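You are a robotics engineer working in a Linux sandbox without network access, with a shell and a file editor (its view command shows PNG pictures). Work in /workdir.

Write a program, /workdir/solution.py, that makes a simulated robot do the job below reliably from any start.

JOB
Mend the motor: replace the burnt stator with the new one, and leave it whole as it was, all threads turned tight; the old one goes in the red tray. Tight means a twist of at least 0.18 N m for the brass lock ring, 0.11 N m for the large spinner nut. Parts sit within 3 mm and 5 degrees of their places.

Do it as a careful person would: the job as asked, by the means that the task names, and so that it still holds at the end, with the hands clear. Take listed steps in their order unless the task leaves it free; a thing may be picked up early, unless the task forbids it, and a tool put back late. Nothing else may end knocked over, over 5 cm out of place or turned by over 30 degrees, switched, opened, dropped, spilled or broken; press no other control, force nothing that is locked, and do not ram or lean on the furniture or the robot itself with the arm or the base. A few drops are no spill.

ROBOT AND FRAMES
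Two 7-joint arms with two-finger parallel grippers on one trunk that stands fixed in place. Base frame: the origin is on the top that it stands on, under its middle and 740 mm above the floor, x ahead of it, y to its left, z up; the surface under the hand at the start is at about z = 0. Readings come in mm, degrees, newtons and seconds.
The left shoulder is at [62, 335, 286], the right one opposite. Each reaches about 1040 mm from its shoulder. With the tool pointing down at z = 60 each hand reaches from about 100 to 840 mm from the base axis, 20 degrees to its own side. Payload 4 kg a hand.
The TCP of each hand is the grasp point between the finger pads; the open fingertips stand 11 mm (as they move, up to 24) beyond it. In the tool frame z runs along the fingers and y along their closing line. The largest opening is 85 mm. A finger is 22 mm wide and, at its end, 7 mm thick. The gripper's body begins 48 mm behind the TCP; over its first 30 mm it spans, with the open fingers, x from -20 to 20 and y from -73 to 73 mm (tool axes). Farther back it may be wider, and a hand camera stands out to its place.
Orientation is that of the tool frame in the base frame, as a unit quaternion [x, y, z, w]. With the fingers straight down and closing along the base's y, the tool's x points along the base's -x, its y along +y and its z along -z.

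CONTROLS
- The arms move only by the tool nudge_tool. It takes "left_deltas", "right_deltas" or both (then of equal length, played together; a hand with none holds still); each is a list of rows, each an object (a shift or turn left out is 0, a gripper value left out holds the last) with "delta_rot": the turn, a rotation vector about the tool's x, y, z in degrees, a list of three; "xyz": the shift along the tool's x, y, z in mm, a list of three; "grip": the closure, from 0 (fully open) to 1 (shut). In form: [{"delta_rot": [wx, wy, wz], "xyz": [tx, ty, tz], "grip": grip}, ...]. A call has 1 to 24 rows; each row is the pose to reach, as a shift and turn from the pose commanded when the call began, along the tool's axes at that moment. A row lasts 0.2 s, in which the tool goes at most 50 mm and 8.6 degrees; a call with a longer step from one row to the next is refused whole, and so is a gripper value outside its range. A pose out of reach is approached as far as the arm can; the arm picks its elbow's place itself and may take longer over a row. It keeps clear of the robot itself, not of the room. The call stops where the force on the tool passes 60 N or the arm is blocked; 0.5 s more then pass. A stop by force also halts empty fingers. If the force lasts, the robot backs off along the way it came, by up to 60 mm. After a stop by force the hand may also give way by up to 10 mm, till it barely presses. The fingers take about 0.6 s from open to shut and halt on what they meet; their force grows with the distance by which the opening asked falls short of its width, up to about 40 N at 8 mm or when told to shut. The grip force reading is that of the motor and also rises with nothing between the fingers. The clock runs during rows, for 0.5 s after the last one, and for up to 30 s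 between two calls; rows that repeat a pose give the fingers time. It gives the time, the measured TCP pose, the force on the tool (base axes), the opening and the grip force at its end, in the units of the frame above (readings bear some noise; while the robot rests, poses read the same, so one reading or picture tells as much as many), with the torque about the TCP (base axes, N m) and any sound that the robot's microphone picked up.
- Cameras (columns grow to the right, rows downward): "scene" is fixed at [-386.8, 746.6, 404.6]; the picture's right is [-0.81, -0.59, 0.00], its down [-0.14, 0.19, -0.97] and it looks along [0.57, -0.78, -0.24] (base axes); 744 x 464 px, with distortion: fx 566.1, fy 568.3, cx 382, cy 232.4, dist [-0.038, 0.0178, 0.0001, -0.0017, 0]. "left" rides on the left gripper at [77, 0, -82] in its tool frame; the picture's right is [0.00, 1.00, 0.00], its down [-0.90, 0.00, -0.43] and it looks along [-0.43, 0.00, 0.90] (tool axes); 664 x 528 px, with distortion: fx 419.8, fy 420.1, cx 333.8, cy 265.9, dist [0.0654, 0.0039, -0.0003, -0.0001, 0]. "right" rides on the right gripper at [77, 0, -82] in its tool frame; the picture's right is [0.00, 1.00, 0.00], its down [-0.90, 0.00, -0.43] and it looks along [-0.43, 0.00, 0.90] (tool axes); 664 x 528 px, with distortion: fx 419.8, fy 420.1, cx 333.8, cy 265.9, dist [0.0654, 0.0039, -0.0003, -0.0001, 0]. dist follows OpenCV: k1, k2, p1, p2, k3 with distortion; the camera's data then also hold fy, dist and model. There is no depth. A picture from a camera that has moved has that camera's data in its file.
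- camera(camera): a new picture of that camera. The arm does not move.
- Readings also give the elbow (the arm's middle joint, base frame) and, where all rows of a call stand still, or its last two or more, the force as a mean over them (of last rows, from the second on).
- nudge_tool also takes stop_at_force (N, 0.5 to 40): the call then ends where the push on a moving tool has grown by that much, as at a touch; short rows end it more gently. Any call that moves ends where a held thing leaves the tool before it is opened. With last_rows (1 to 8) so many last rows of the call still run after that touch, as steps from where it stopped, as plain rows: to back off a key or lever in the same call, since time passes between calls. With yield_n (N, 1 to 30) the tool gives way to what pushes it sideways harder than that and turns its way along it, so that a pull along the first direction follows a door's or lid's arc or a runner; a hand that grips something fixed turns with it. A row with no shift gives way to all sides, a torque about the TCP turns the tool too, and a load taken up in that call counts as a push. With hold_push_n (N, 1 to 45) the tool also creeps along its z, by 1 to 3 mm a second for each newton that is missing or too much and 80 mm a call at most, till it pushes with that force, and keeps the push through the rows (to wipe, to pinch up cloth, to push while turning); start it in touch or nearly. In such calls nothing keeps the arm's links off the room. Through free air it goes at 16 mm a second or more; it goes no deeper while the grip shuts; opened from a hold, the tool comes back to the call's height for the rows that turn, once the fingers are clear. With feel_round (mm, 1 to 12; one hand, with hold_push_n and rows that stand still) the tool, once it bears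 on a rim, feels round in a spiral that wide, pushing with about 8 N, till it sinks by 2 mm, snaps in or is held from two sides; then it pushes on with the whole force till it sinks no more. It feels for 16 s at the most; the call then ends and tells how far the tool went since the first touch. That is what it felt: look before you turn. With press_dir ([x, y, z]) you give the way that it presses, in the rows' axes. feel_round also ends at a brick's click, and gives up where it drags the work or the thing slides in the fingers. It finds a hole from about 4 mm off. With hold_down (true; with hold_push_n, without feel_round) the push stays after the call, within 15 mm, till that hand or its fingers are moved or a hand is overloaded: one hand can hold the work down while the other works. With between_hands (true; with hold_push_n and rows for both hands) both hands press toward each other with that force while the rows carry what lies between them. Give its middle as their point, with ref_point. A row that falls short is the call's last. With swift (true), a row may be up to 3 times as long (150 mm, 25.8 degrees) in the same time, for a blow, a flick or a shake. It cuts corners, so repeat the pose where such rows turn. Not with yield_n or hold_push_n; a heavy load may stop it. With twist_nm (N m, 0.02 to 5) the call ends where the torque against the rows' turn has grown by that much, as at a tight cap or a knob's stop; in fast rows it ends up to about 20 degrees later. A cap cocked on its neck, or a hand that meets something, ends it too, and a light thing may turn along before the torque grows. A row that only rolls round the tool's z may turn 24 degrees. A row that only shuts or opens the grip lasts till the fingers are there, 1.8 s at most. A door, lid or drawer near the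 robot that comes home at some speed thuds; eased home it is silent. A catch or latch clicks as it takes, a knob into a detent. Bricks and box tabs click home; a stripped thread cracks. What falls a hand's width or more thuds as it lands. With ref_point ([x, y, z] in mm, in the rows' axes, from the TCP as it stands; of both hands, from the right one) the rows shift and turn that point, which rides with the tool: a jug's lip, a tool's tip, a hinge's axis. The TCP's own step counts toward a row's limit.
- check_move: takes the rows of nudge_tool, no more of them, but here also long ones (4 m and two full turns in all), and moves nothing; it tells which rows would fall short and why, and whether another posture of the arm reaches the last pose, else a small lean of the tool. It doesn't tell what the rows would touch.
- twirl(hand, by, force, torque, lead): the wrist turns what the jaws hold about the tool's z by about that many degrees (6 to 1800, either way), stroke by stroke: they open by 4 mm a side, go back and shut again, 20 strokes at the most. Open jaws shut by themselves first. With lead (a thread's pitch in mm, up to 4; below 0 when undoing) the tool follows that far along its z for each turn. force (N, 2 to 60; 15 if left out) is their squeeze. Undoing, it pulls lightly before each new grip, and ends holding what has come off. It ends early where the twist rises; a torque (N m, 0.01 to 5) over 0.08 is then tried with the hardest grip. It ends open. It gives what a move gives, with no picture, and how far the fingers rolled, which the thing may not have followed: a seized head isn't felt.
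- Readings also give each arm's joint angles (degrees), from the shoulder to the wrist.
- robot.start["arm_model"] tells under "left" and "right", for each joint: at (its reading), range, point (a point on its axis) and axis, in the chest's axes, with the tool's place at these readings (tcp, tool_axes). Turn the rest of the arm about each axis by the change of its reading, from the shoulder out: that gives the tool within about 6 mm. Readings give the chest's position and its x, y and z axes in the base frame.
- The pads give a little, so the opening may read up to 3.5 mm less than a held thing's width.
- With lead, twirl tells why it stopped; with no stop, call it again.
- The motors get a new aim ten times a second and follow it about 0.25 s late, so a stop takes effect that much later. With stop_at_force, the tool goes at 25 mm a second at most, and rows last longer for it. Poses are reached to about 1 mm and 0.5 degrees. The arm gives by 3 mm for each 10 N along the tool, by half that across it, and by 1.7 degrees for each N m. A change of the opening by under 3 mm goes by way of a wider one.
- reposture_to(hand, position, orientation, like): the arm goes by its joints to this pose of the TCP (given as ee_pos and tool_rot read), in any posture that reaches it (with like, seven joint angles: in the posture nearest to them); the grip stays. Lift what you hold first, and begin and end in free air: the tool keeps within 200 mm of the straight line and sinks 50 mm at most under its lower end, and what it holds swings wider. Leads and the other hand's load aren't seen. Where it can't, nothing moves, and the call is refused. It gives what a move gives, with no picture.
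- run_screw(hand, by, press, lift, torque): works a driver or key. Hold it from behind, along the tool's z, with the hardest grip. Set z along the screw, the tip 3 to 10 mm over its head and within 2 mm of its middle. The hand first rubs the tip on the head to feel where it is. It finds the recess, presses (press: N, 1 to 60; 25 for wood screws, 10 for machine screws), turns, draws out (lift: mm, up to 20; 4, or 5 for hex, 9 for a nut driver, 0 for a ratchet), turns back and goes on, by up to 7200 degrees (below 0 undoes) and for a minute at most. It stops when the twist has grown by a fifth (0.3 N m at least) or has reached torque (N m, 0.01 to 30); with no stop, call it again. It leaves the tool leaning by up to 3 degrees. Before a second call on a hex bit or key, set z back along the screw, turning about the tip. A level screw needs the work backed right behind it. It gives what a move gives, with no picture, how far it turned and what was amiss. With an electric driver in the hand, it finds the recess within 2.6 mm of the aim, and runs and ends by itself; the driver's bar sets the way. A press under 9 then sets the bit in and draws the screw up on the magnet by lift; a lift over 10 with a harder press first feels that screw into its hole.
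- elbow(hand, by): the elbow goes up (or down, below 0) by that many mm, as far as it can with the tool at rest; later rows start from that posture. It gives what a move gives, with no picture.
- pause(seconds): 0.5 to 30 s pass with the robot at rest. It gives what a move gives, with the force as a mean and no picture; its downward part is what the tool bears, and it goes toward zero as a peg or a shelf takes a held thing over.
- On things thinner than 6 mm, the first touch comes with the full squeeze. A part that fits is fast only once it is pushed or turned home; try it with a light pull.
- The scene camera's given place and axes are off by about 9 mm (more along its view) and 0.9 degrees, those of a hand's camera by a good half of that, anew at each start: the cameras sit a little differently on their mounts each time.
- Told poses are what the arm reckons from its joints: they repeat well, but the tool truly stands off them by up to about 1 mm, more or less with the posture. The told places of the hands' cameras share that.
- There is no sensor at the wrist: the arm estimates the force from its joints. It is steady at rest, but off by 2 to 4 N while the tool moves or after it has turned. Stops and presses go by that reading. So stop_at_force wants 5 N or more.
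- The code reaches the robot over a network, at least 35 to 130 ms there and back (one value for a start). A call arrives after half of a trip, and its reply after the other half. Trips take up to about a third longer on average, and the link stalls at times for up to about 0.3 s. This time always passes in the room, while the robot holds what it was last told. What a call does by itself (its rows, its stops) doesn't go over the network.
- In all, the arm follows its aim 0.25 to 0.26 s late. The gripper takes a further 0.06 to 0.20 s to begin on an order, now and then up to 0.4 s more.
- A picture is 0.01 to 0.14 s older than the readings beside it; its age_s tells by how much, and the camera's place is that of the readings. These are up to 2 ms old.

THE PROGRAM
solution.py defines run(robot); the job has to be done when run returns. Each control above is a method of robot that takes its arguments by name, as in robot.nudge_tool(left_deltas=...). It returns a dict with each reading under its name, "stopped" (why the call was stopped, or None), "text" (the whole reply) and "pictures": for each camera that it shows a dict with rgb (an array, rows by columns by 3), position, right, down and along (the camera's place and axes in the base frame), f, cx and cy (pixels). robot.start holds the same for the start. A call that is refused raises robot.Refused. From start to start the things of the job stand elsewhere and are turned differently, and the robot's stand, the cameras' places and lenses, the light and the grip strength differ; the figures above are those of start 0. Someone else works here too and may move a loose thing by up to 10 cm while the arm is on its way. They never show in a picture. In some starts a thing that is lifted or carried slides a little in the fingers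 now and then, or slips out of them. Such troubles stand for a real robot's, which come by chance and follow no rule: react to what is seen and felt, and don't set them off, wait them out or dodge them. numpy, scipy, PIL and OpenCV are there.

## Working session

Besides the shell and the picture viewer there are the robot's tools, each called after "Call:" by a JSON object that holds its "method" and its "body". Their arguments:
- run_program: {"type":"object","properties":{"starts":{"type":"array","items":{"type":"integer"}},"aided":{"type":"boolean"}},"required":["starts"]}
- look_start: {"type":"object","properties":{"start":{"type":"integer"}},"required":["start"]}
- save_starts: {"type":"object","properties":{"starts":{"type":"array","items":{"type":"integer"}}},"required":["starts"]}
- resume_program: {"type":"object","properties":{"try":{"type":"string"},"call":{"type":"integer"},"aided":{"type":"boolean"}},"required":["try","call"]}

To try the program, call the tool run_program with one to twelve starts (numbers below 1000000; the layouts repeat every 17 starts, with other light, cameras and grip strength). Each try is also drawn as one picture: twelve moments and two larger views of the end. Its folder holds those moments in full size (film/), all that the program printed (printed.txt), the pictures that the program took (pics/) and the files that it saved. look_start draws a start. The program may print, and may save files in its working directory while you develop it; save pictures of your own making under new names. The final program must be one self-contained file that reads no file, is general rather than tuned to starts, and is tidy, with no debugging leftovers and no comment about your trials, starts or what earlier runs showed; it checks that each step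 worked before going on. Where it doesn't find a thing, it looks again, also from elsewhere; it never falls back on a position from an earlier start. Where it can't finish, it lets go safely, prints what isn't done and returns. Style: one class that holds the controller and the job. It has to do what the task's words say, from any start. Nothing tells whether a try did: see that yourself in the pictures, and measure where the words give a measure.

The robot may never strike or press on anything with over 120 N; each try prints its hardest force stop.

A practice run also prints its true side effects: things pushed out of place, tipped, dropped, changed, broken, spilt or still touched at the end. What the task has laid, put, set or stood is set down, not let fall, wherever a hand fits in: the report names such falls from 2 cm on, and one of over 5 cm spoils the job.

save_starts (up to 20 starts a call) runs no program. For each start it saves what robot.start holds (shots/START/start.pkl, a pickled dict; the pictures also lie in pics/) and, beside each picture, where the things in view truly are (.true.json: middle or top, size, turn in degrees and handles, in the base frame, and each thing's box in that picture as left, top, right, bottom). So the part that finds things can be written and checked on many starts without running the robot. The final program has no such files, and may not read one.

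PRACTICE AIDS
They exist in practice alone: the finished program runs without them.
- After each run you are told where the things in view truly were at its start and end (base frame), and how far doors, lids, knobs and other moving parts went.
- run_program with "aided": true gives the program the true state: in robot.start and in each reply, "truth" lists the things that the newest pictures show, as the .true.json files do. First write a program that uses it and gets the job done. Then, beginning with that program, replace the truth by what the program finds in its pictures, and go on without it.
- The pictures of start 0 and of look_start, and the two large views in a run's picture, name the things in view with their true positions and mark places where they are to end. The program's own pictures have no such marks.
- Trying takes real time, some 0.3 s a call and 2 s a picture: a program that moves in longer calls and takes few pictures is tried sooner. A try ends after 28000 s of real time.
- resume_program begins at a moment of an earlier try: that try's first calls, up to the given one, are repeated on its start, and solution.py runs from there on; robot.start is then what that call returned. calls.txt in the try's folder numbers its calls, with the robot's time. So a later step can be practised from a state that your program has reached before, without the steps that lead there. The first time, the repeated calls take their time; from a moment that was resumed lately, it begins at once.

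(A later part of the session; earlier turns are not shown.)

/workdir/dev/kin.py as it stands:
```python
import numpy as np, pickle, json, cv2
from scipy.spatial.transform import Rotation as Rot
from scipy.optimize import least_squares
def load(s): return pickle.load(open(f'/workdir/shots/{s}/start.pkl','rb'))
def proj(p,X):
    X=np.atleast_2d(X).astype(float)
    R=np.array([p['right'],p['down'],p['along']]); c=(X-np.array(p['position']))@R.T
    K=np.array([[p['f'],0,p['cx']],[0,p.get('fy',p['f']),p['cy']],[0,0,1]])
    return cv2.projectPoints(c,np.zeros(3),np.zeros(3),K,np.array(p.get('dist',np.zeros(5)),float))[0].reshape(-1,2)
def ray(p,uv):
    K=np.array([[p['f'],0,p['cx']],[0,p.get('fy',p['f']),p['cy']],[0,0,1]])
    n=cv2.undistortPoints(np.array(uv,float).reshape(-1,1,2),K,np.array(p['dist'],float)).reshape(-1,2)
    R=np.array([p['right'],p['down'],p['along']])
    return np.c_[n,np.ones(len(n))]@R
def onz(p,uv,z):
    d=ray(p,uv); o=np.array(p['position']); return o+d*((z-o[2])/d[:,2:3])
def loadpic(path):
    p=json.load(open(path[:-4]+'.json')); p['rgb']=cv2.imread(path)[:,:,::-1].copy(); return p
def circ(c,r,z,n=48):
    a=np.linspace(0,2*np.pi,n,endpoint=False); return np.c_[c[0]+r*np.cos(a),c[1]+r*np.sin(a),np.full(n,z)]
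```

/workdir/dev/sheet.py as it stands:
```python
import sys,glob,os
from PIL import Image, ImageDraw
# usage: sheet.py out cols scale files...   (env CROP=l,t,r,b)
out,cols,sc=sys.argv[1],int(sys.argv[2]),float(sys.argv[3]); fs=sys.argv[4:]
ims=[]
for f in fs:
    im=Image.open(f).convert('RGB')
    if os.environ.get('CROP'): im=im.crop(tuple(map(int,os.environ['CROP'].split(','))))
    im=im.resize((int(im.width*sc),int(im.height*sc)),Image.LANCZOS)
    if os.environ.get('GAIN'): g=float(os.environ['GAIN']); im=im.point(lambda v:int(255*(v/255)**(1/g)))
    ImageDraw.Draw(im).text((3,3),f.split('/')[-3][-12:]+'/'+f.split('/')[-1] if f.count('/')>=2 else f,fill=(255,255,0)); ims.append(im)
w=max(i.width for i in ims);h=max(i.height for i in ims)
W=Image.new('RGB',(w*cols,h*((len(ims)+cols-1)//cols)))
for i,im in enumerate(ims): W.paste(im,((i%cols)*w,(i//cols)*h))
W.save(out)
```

View /workdir/pics/z.png

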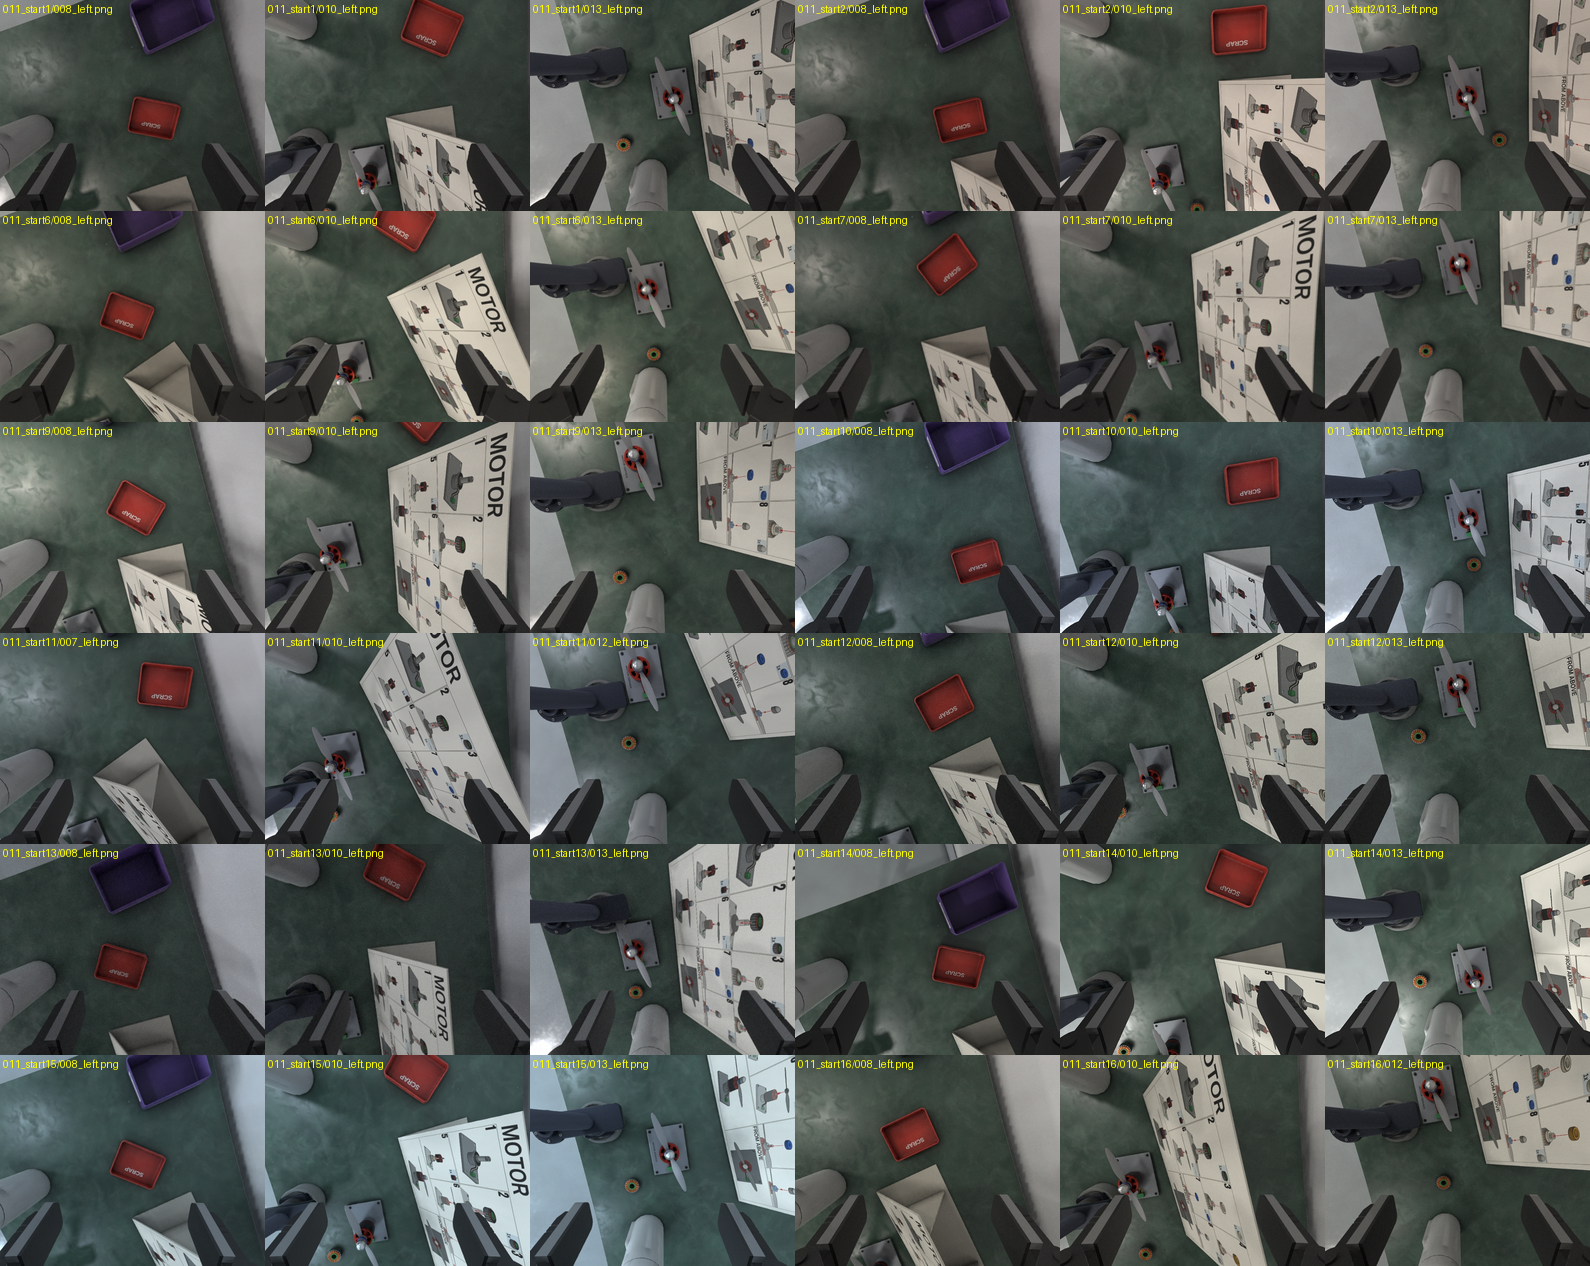

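```bash
cd /workdir; python3 dev/sheet.py pics/z.png 4 0.58 $(for s in 1 9 13; do ls runs/011_start$s/pics/*_left.png | sed -n 5,8p; done)
```

```text
(no output)
```

View /workdir/pics/z.png

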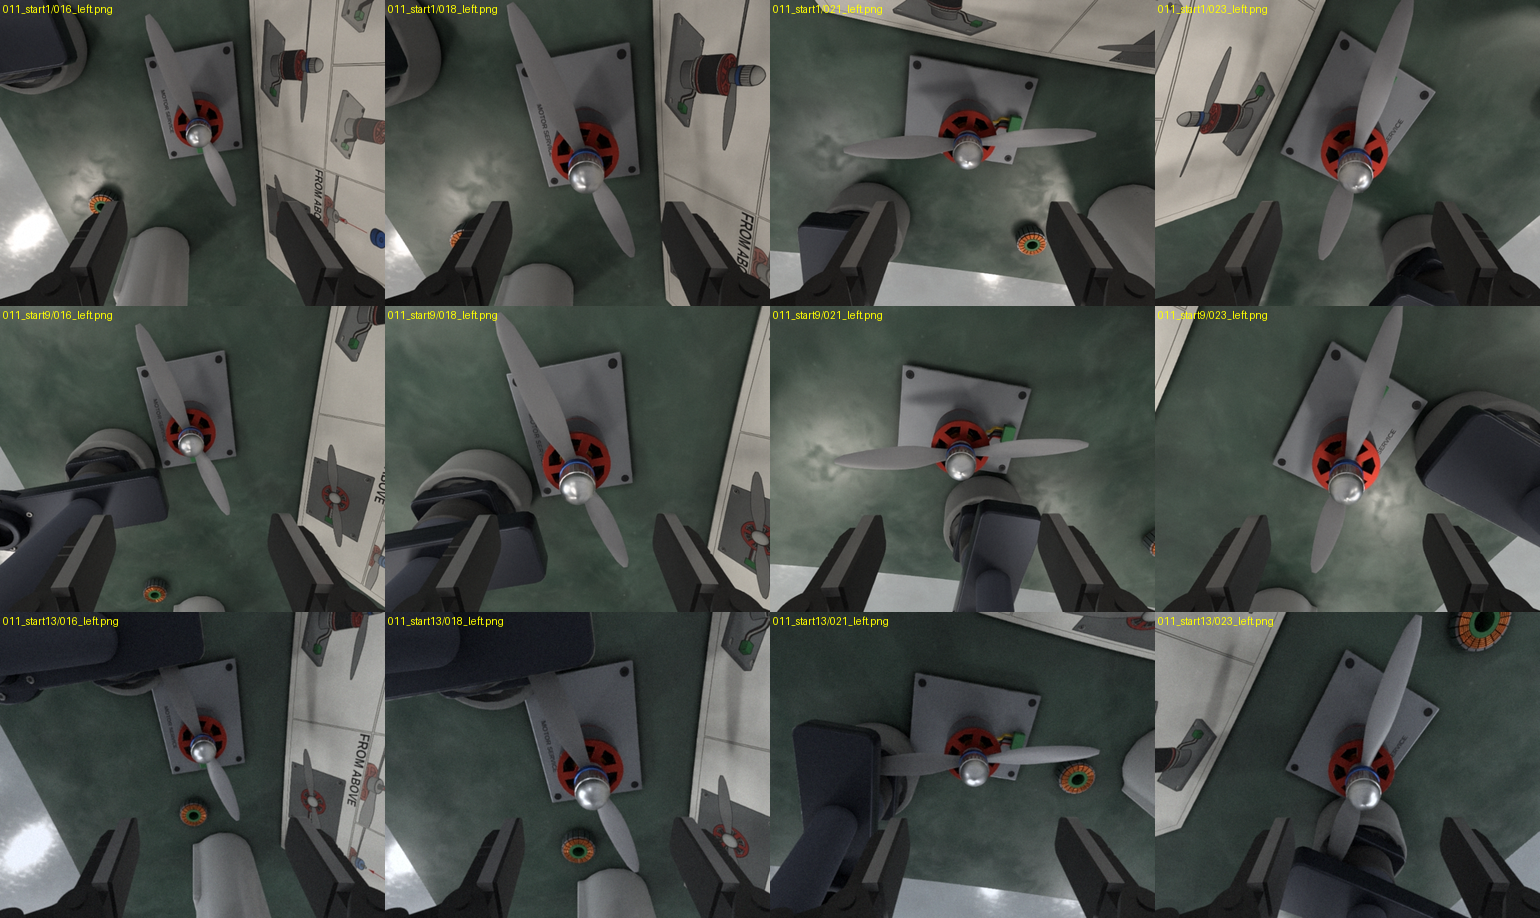

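```bash
cd /workdir; cat > dev/geo.py <<'EOF'
import sys; sys.path.insert(0,'dev')
from kin import *
import glob
S=[1,2,6,7,9,10,11,12,13,14,15,16]
logs={s:pickle.load(open(f'runs/011_start{s}/log.pkl','rb')) for s in S}
def tr(log):
    T={}
    for e in log:
        for o in e[4]: T[o['name']]=o
    return T
def corr(p,x):
    R=np.array([p['right'],p['down'],p['along']]).T
    q=dict(p); q['position']=np.array(p['position'])+R@x[:3]; R=R@Rot.from_rotvec(x[3:6],degrees=True).as_matrix()
    q['right'],q['down'],q['along']=R.T; return q
def rect(p,c,z,half,res):
    g=np.arange(-half,half+1e-6,res); X,Y=np.meshgrid(c[0]+g,c[1]+g,indexing='ij')
    uv=proj(p,np.c_[X.ravel(),Y.ravel(),np.full(X.size,z)]).reshape(*X.shape,2).astype(np.float32)
    return cv2.remap(p['rgb'],uv[...,0],uv[...,1],cv2.INTER_LINEAR),g
def screws(p,M):
    out=[]
    for k,(sx,sy) in enumerate([(1,1),(1,-1),(-1,-1),(-1,1)]):
        c=M[:2]+[37*sx,52*sy]; im,g=rect(p,c,7,18,.25); L=im.astype(np.float32).mean(2)
        t=np.arange(-6,6.01,.25); r=np.hypot(*np.meshgrid(t,t)); tp=np.clip((r-4)/.8+.5,0,1).astype(np.float32)
        m=cv2.matchTemplate(L,tp,cv2.TM_CCOEFF_NORMED); i,j=np.unravel_index(m.argmax(),m.shape)
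        if m[i,j]>.88 and 0<i<m.shape[0]-1 and 0<j<m.shape[1]-1:
            di=.5*(m[i-1,j]-m[i+1,j])/(m[i-1,j]-2*m[i,j]+m[i+1,j]); dj=.5*(m[i,j-1]-m[i,j+1])/(m[i,j-1]-2*m[i,j]+m[i,j+1])
            out.append((sx,sy,proj(p,[c[0]+g[i+24]+di*.25,c[1]+g[j+24]+dj*.25,7])[0],m[i,j]))
    return out
if __name__=='__main__':
    cal={}
    for s in S:
        log=logs[s]; M=np.array(tr(log)['rotor bell']['centre'])
        mt=np.array([Rot.from_quat(e[3]).inv().apply(e[1]['position']-e[2]) for e in log])
        obs=[(e[1],o) for e in log if e[0] in('cal','motor','mid') for o in screws(e[1],M)]
        def f(x):
            return np.concatenate([(proj(corr(p,x),[x[6]+o[0]*x[8],x[7]+o[1]*x[9],x[10]])[0]-o[2]) for p,o in obs]+[x[:3]/10,x[3:6]/1.5])
        r=least_squares(f,np.r_[np.zeros(6),M[:2],37,52,7],loss='soft_l1'); cal[s]=r.x[:6]
        print(s,len(obs),'mount',mt.mean(0).round(1),mt.std(0).round(2),'cam',r.x[:6].round(2),'dM',(r.x[6:8]-M[:2]).round(2),r.x[8:].round(2),'rms',np.sqrt(np.mean(r.fun[:-6]**2)).round(2))
    pickle.dump(cal,open('dev/cal.pkl','wb'))
    print(tr(logs[10]).get('new stator'))
EOF
python3 dev/geo.py
```

```text
1 16 mount [ 76.   -0.1 -82.1] [0.62 0.74 0.16] cam [-4.11 -0.05  1.43  0.13  0.05  0.08] dM [-0.56 -1.22] [42.   56.91 13.57] rms 0.14
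2 19 mount [ 76.4   0.5 -81.9] [0.65 0.3  0.17] cam [ 0.19  0.73 11.42  0.1   0.04 -0.47] dM [ 0.19 -0.29] [41.98 56.97  9.81] rms 0.11
6 19 mount [ 76.1   0.2 -82. ] [0.62 0.41 0.23] cam [ 1.62  1.28 -3.89 -0.24 -0.34  0.21] dM [-0.05 -1.15] [41.99 56.95  9.37] rms 0.1
7 20 mount [ 76.6  -0.8 -81.8] [0.5  0.8  0.22] cam [-1.09  0.48 -3.11 -0.23 -0.01  0.53] dM [-0.17 -0.61] [42.12 57.1  10.56] rms 0.11
9 9 mount [ 77.5  -0.3 -81.6] [0.7  0.37 0.27] cam [-1.01 -1.63  3.7   0.55  0.97  0.27] dM [-1.88  1.  ] [43.85 56.91 13.76] rms 0.11
10 18 mount [ 77.8   0.2 -81.8] [0.51 0.85 0.12] cam [-4.35 -4.01  2.47 -0.55  0.01  0.41] dM [1.17 1.27] [42.19 57.2  10.12] rms 0.19
11 15 mount [ 77.6  -0.2 -81.6] [0.76 0.44 0.31] cam [-1.57 -2.66  1.76  0.19 -0.11  0.14] dM [-0.09  1.49] [41.93 56.96 12.13] rms 0.14
12 19 mount [ 77.6   0.4 -81.8] [0.29 0.86 0.09] cam [-1.96  1.02 12.19  0.46  0.83 -0.17] dM [0.95 1.15] [41.96 56.84  9.48] rms 0.11
13 6 mount [ 76.6  -0.8 -81.8] [0.58 0.57 0.08] cam [-8.43 -1.81  0.07  0.45 -0.07  0.26] dM [31.03  0.71] [ 8.29 56.12 15.87] rms 0.12
14 19 mount [ 76.3  -0.1 -81.8] [0.39 0.48 0.27] cam [-0.75  1.53  2.43  0.24 -0.14  0.14] dM [-0.11 -1.37] [42.06 57.06  8.71] rms 0.22
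15 11 mount [ 76.5  -0.5 -81.8] [0.39 0.54 0.16] cam [ 4.85 -4.73  2.07 -0.25  0.16 -0.33] dM [-0.81 -1.01] [42.22 57.18 11.33] rms 0.1
16 17 mount [ 77.2   1.  -82.1] [0.56 0.75 0.13] cam [-0.81 -2.3   5.46 -0.11  0.29  0.08] dM [ 1.45 -0.75] [42.01 56.91  7.96] rms 0.17
{'name': 'new stator', 'centre': [156.0, -244.0, 9.0], 'size': [40.0, 40.0, 18.0], 'yaw': 179.0, 'tilt': 0, 'foot_top_z': [0.0, 18.0]}
```

```bash
cd /workdir && ls && ls dev runs && cat dev/lib.py && cat dev/e1.py && cat dev/kin.py && cat dev/geo.py
```

```text
dev
pics
runs
shots
solution.py
start0
dev:
cal.pkl
e1.py
geo.py
kin.py
lib.py
sheet.py

runs:
002_start0
003_start0
004_start0
005_start0
006_start0
007_start0
008_start0
009_start0
010_start0
011_start1
011_start10
011_start11
011_start12
011_start13
011_start14
011_start15
011_start16
011_start2
011_start6
011_start7
011_start9
import numpy as np, cv2, json, pickle
from scipy.spatial.transform import Rotation as Rot

def down(az, tilt=0.0):
    """Tool pointing down, camera side toward azimuth az; tilt>0 swings the fingers toward the camera side."""
    R = Rot.from_euler('z', az - 180, degrees=True) * Rot.from_quat([0, 1, 0, 0])
    return R * Rot.from_euler('y', tilt, degrees=True)

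class Dev:
    def __init__(s, robot):
        s.r = robot; s.last = robot.start; s.cmd = {}
        for h in ('left', 'right'): s.sync(h)
    def sync(s, h):
        s.cmd[h] = (s.pos(h), s.rot(h))
    def pos(s, h): return np.array(s.last[h + '_ee_pos'], float)
    def rot(s, h): return Rot.from_quat(s.last[h + '_tool_rot'])
    def az(s, h):
        x = s.rot(h).apply([1, 0, 0]); return np.degrees(np.arctan2(x[1], x[0]))
    def show(s, h, tag=''):
        l = s.last
        extra = [ln for ln in l['text'].split('\n') if not ln.startswith(('left_', 'right_', 'chest', 'clock', 'truth', 'left joints', 'right joints'))]
        print(tag, 't', l['clock'], 'p', l[h + '_ee_pos'], 'az %.1f' % s.az(h), 'F', l[h + '_contact_force'], 'T', l[h + '_torque'], 'gap', l[h + '_finger_gap'], 'gf', l[h + '_grip_force'], 'q', np.round(l[h + '_joint angles']).astype(int).tolist(), [e[:330] for e in extra if not e.startswith('stopped in')], (l['stopped'] or '')[:110])
    def rows(s, h, poses, grip=None):
        p0, R0 = s.cmd[h]; out = []
        for e in poses:
            p, R = e[:2]
            row = dict(xyz=R0.inv().apply(np.array(p) - p0).tolist(), delta_rot=(R0.inv() * R).as_rotvec(degrees=True).tolist())
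            g = e[2] if len(e) > 2 else grip
            if g is not None: row['grip'] = float(g)
            out.append(row)
        return out
    def play(s, h, poses, grip=None, **kw):
        s.last = s.r.nudge_tool(**{h + '_deltas': s.rows(h, poses, grip)}, **kw)
        if 'out of reach' in s.last['text']:
            s.show(h, 'SHORT'); s.sync(h); raise RuntimeError('short')
        if s.last['stopped'] or 'hold_push_n' in kw or 'yield_n' in kw: s.sync(h)
        else: s.cmd[h] = (np.array(poses[-1][0], float), poses[-1][1])
        return s.last
    def move(s, h, p=None, R=None, grip=None, step=40, astep=8, hold=0, **kw):
        p0, R0 = s.cmd[h]
        p = p0 if p is None else np.array(p, float); R = R0 if R is None else R
        rv = (R0.inv() * R).as_rotvec(degrees=True)
        n = max(1, int(np.ceil(max(np.linalg.norm(p - p0) / step, np.linalg.norm(rv) / astep))))
        poses = [(p0 + (p - p0) * i / n, R0 * Rot.from_rotvec(rv * i / n, degrees=True)) for i in range(1, n + 1)] + [(p, R)] * hold
        for i in range(0, len(poses), 20):
            s.play(h, poses[i:i + 20], grip, **kw)
            if s.last['stopped']: break
        return s.last
    def rel(s, h, d, **kw): return s.move(h, s.cmd[h][0] + d, **kw)
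    def gap(s, h, mm): return s.move(h, grip=float(np.clip(1 - mm / 85, 0, 1)))
    def cam(s, c):
        o = s.r.camera(camera=c); s.shot = o
        return o['pictures'][c]
    def truth(s, names=None):
        t = s.shot.get('truth')
        t = t['things'] if isinstance(t, dict) else t
        d = {o['name']: o for o in t}
        for k, o in d.items():
            if 'centre' in o and (names is None or any(n in k for n in names)): print('   T', k, o['centre'], o['size'], 'yaw', o['yaw'], 'tilt', o['tilt'], o['foot_top_z'])
        return d
    def view(s, h, target, az, tilt, dist, **kw):
        """Put target on the camera's axis-ish at dist."""
        R = down(az, tilt)
        pt = np.array([77, 0, -82.]) + dist * np.array([-0.43 + 0.12, 0, 0.90 + 0.05])
        s.move(h, np.array(target) - R.apply(pt), R, **kw); s.show(h, 'view')
        return s.cam(h)

    def repost(s, h, p, R, like=None):
        kw = {} if like is None else dict(like=list(map(float, like)))
        s.last = s.r.reposture_to(hand=h, position=list(map(float, p)), orientation=R.as_quat().tolist(), **kw)
        s.cmd[h] = (np.array(p, float), R); s.show(h, 'repost')
    def pause(s, h, t=0.5, tag='pause'):
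        s.last = s.r.pause(seconds=t); s.show(h, tag)
    def twirl(s, h, **kw):
        s.last = s.r.twirl(hand=h, **kw); s.sync(h); s.show(h, 'twirl')
    def exact(s, h, p, R, **kw):
        s.move(h, p, R, hold=1, **kw)
        for i in range(2):
            if np.linalg.norm(s.pos(h) - p) < 0.5 and (s.rot(h).inv() * R).magnitude() < 0.006: break
            s.sync(h); s.move(h, p, R, hold=1)
        s.show(h, 'exact')
    def place(s, h, xy, z, az, w):
        s.move(h, [xy[0], xy[1], s.cmd[h][0][2]], down(az), step=25)
        s.move(h, [xy[0], xy[1], z + 6], down(az), step=25, hold=1)
        s.move(h, [xy[0], xy[1], z - 6], step=2, stop_at_force=6); s.show(h, 'touch')
        s.gap(h, w + 16); s.rel(h, [0, 0, 40], step=15); s.cam(h)
        s.move(h, [xy[0], xy[1], 125], down(az))
def run(robot):
    d = Dev(robot); h = 'left'
    for a in ('left', 'right'):
        p = d.pos(a); d.move(a, [p[0], p[1], max(p[2], 370)]); d.show(a)
    d.repost('right', [120, -680, 400], down(150), [-80, 10, 0, 80, 0, 90, 130])
    d.repost(h, [330, 200, 400], down(60), [26, 5, 0, 85, 0, 90, -86])
    log = []
    def shot(tag):
        p = d.cam(h); log.append((tag, p, d.pos(h), d.rot(h).as_quat(), d.shot['truth'])); d.show(h, tag)
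    d.move(h, [360, 330, 380], down(70, 15)); shot('tray')
    d.move(h, [280, 100, 380], down(80, 15)); shot('mid')
    d.move(h, [140, -100, 380], down(80, 15)); shot('motor')
    T = d.truth(['bell']); M = np.array(T['rotor bell']['centre']) * [1, 1, 0]
    d.move(h, M + [0, 0, 330], down(80), grip=0.15)
    for az, z in ((80, 230), (80, 160), (10, 190), (-60, 160)):
        d.move(h, M + [0, 0, z], down(az), hold=1); shot('cal')
    pickle.dump(log, open('log.pkl', 'wb'))
    d.cam('scene')
import numpy as np, pickle, json, cv2
from scipy.spatial.transform import Rotation as Rot
from scipy.optimize import least_squares
def load(s): return pickle.load(open(f'/workdir/shots/{s}/start.pkl','rb'))
def proj(p,X):
    X=np.atleast_2d(X).astype(float)
    R=np.array([p['right'],p['down'],p['along']]); c=(X-np.array(p['position']))@R.T
    K=np.array([[p['f'],0,p['cx']],[0,p.get('fy',p['f']),p['cy']],[0,0,1]])
    return cv2.projectPoints(c,np.zeros(3),np.zeros(3),K,np.array(p.get('dist',np.zeros(5)),float))[0].reshape(-1,2)
def ray(p,uv):
    K=np.array([[p['f'],0,p['cx']],[0,p.get('fy',p['f']),p['cy']],[0,0,1]])
    n=cv2.undistortPoints(np.array(uv,float).reshape(-1,1,2),K,np.array(p['dist'],float)).reshape(-1,2)
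    R=np.array([p['right'],p['down'],p['along']])
    return np.c_[n,np.ones(len(n))]@R
def onz(p,uv,z):
    d=ray(p,uv); o=np.array(p['position']); return o+d*((z-o[2])/d[:,2:3])
def loadpic(path):
    p=json.load(open(path[:-4]+'.json')); p['rgb']=cv2.imread(path)[:,:,::-1].copy(); return p
def circ(c,r,z,n=48):
    a=np.linspace(0,2*np.pi,n,endpoint=False); return np.c_[c[0]+r*np.cos(a),c[1]+r*np.sin(a),np.full(n,z)]
import sys; sys.path.insert(0,'dev')
from kin import *
import glob
S=[1,2,6,7,9,10,11,12,13,14,15,16]
logs={s:pickle.load(open(f'runs/011_start{s}/log.pkl','rb')) for s in S}
def tr(log):
    T={}
    for e in log:
        for o in e[4]: T[o['name']]=o
    return T
def corr(p,x):
    R=np.array([p['right'],p['down'],p['along']]).T
    q=dict(p); q['position']=np.array(p['position'])+R@x[:3]; R=R@Rot.from_rotvec(x[3:6],degrees=True).as_matrix()
    q['right'],q['down'],q['along']=R.T; return q
def rect(p,c,z,half,res):
    g=np.arange(-half,half+1e-6,res); X,Y=np.meshgrid(c[0]+g,c[1]+g,indexing='ij')
    uv=proj(p,np.c_[X.ravel(),Y.ravel(),np.full(X.size,z)]).reshape(*X.shape,2).astype(np.float32)
    return cv2.remap(p['rgb'],uv[...,0],uv[...,1],cv2.INTER_LINEAR),g
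def screws(p,M):
    out=[]
    for k,(sx,sy) in enumerate([(1,1),(1,-1),(-1,-1),(-1,1)]):
        c=M[:2]+[37*sx,52*sy]; im,g=rect(p,c,7,18,.25); L=im.astype(np.float32).mean(2)
        t=np.arange(-6,6.01,.25); r=np.hypot(*np.meshgrid(t,t)); tp=np.clip((r-4)/.8+.5,0,1).astype(np.float32)
        m=cv2.matchTemplate(L,tp,cv2.TM_CCOEFF_NORMED); i,j=np.unravel_index(m.argmax(),m.shape)
        if m[i,j]>.88 and 0<i<m.shape[0]-1 and 0<j<m.shape[1]-1:
            di=.5*(m[i-1,j]-m[i+1,j])/(m[i-1,j]-2*m[i,j]+m[i+1,j]); dj=.5*(m[i,j-1]-m[i,j+1])/(m[i,j-1]-2*m[i,j]+m[i,j+1])
            out.append((sx,sy,proj(p,[c[0]+g[i+24]+di*.25,c[1]+g[j+24]+dj*.25,7])[0],m[i,j]))
    return out
if __name__=='__main__':
    cal={}
    for s in S:
        log=logs[s]; M=np.array(tr(log)['rotor bell']['centre'])
        mt=np.array([Rot.from_quat(e[3]).inv().apply(e[1]['position']-e[2]) for e in log])
        obs=[(e[1],o) for e in log if e[0] in('cal','motor','mid') for o in screws(e[1],M)]
        def f(x):
            return np.concatenate([(proj(corr(p,x),[x[6]+o[0]*x[8],x[7]+o[1]*x[9],x[10]])[0]-o[2]) for p,o in obs]+[x[:3]/10,x[3:6]/1.5])
        r=least_squares(f,np.r_[np.zeros(6),M[:2],37,52,7],loss='soft_l1'); cal[s]=r.x[:6]
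        print(s,len(obs),'mount',mt.mean(0).round(1),mt.std(0).round(2),'cam',r.x[:6].round(2),'dM',(r.x[6:8]-M[:2]).round(2),r.x[8:].round(2),'rms',np.sqrt(np.mean(r.fun[:-6]**2)).round(2))
    pickle.dump(cal,open('dev/cal.pkl','wb'))
    print(tr(logs[10]).get('new stator'))
```

```bash
cd /workdir && cat dev/sheet.py; ls shots/0 shots/0/pics; cat shots/0/pics/*scene*.true.json | head -80; ls runs/011_start1 runs/011_start1/pics; nproc; free -g; python3 -c "import cv2, scipy, numpy; print(cv2.__version__, scipy.__version__, numpy.__version__)"
```

```text
import sys,glob,os
from PIL import Image, ImageDraw
# usage: sheet.py out cols scale files...   (env CROP=l,t,r,b)
out,cols,sc=sys.argv[1],int(sys.argv[2]),float(sys.argv[3]); fs=sys.argv[4:]
ims=[]
for f in fs:
    im=Image.open(f).convert('RGB')
    if os.environ.get('CROP'): im=im.crop(tuple(map(int,os.environ['CROP'].split(','))))
    im=im.resize((int(im.width*sc),int(im.height*sc)),Image.LANCZOS)
    if os.environ.get('GAIN'): g=float(os.environ['GAIN']); im=im.point(lambda v:int(255*(v/255)**(1/g)))
    ImageDraw.Draw(im).text((3,3),f.split('/')[-3][-12:]+'/'+f.split('/')[-1] if f.count('/')>=2 else f,fill=(255,255,0)); ims.append(im)
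w=max(i.width for i in ims);h=max(i.height for i in ims)
W=Image.new('RGB',(w*cols,h*((len(ims)+cols-1)//cols)))
for i,im in enumerate(ims): W.paste(im,((i%cols)*w,(i//cols)*h))
W.save(out)
shots/0:
pics
start.pkl

shots/0/pics:
000_left.json
000_left.png
000_left.true.json
000_right.json
000_right.png
000_right.true.json
000_scene.json
000_scene.png
000_scene.true.json
{"time_s": 0.0, "things": [{"name": "long propeller", "centre": [160.0, -100.0, 86.0], "size": [200.0, 19.0, 9.0], "yaw": -75.0, "tilt": 0, "foot_top_z": [81.0, 90.0], "box": [387, 254, 425, 284]}, {"name": "blue washer", "centre": [160.0, -100.0, 93.0], "size": [23.0, 23.0, 6.0], "yaw": -90.0, "tilt": 0, "foot_top_z": [90.0, 96.0], "box": [401, 263, 414, 268]}, {"name": "rotor bell", "centre": [160.0, -100.0, 71.0], "size": [49.0, 49.0, 67.0], "yaw": -90.0, "tilt": 0, "foot_top_z": [37.0, 104.0], "box": [394, 268, 420, 297]}, {"name": "large spinner nut", "centre": [160.0, -100.0, 108.0], "size": [22.0, 22.0, 23.0], "yaw": -90.0, "tilt": 0, "foot_top_z": [96.0, 119.0], "box": [401, 251, 414, 264]}, {"name": "scrap", "top": [395.0, 269.0, 4.0], "size": [124.0, 94.0], "yaw": 138.0}, {"name": "leaflet", "centre": [382.0, -109.0, 133.0], "size": [420.0, 193.0, 265.0], "yaw": -82.0, "tilt": 0, "foot_top_z": [0.0, 265.0], "box": [220, 154, 402, 322]}, {"name": "red tray", "centre": [395.0, 269.0, 14.0], "size": [130.0, 100.0, 28.0], "yaw": 138.0, "tilt": 0, "foot_top_z": [0.0, 28.0], "box": [124, 315, 200, 367]}]}runs/011_start1:
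calls.txt
film
film.png
log.pkl
pics
printed.txt
solution.py

runs/011_start1/pics:
000_left.json
000_left.png
000_right.json
000_right.png
000_scene.json
000_scene.png
008_left.json
008_left.png
010_left.json
010_left.png
013_left.json
013_left.png
016_left.json
016_left.png
018_left.json
018_left.png
021_left.json
021_left.png
023_left.json
023_left.png
024_scene.json
024_scene.png
2
               total        used        free      shared  buff/cache   available
Mem:               3           0           3           0           0           3
Swap:              0           0           0
4.12.0 1.16.1 2.3.5
```

View /workdir/start0/pics/000_scene.png

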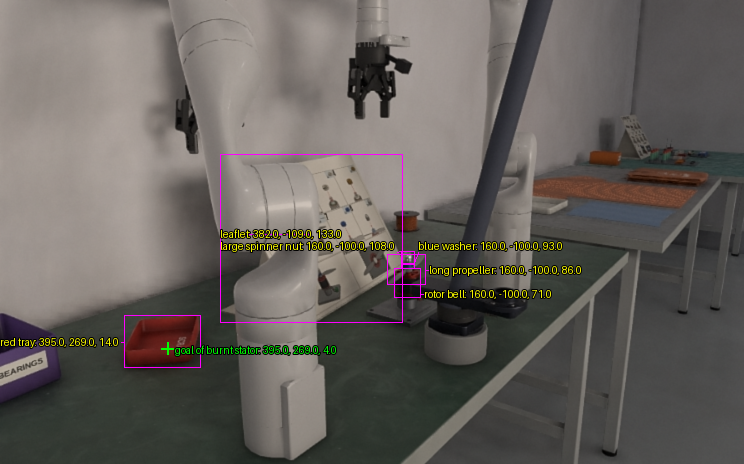

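```bash
cd /workdir && python3 dev/sheet.py pics/a.png 4 0.6 $(for s in 1 2 6 7 9 10 11 12 13 14 15 16; do ls runs/011_start$s/pics/*left.png | sed -n 4p; done); cat runs/011_start1/printed.txt | cut -c1-220; cat runs/011_start1/calls.txt | cut -c1-150 | head -30
```

```text
 t 1.3 p [460.1, -8.0, 370.2] az 180.0 F [-0.7, 0.7, 0.7] T [-0.05, -0.27, -0.04] gap 85.1 gf 0.1 q [34, 31, -12, 54, 6, 96, 136] [] 
 t 2.1 p [341.8, -307.2, 373.1] az 179.9 F [-0.8, -0.7, -0.4] T [0.12, -0.07, 0.08] gap 85.1 gf 0.0 q [94, -22, 63, 100, 20, 90, 147] [] 
repost t 12.7 p [119.9, -680.0, 400.5] az 150.2 F [0.6, -0.2, -0.2] T [0.17, 0.17, 0.06] gap 85.1 gf 0.0 q [-128, 47, -116, 82, 46, 114, 176] [] 
repost t 24.5 p [330.5, 200.1, 399.8] az 59.9 F [-4.6, -3.8, 1.0] T [0.51, -1.06, 0.16] gap 85.1 gf 0.0 q [24, -2, -2, 92, 0, 90, -85] [] 
tray t 26.1 p [359.8, 330.7, 380.6] az 70.0 F [-3.6, -4.0, 1.6] T [0.44, -0.63, 0.07] gap 85.1 gf 0.0 q [18, -4, 3, 99, 15, 84, -87] [] 
mid t 29.0 p [280.5, 100.4, 380.5] az 80.3 F [-2.7, -3.8, -0.9] T [0.59, -0.64, -0.05] gap 85.1 gf 0.1 q [40, 9, -20, 86, 13, 97, -139] [] 
motor t 31.3 p [140.1, -99.4, 380.0] az 80.1 F [-2.3, -3.0, -0.2] T [0.42, -0.48, 0.01] gap 85.1 gf 0.1 q [74, 30, -18, 57, 12, 109, -168] [] 
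   T rotor bell [160.0, -100.0, 71.0] [49.0, 49.0, 67.0] yaw -90.0 tilt 0 [37.0, 104.0]
cal t 34.7 p [160.0, -99.8, 229.1] az 80.0 F [-3.1, -5.5, -0.4] T [0.74, -0.78, 0.13] gap 72.3 gf 0.0 q [64, 23, -18, 93, 8, 65, -164] [] 
cal t 36.0 p [159.7, -100.0, 159.7] az 80.0 F [-4.8, -3.0, 0.3] T [0.36, -1.0, 0.23] gap 72.3 gf 0.1 q [66, 28, -16, 100, 9, 53, -165] [] 
cal t 38.7 p [159.8, -100.6, 189.3] az 10.0 F [-5.4, -5.4, 1.1] T [0.77, -1.12, 0.17] gap 72.3 gf 0.0 q [54, 29, -33, 97, 18, 60, -103] [] 
cal t 42.2 p [160.2, -100.0, 160.4] az -60.0 F [-5.0, -5.3, 0.7] T [0.73, -0.91, 0.04] gap 72.3 gf 0.1 q [44, 37, -51, 99, 33, 60, -47] [] 
1 1.3 s nudge_tool
2 2.1 s nudge_tool
3 12.7 s reposture_to
4 24.5 s reposture_to
5 26.1 s nudge_tool
6 26.2 s camera
7 29.0 s nudge_tool
8 29.1 s camera
9 31.3 s nudge_tool
10 31.4 s camera
11 33.3 s nudge_tool
12 34.7 s nudge_tool
13 34.8 s camera
14 36.0 s nudge_tool
15 36.1 s camera
16 38.7 s nudge_tool
17 38.8 s camera
18 42.2 s nudge_tool
19 42.3 s camera
20 42.5 s camera
```

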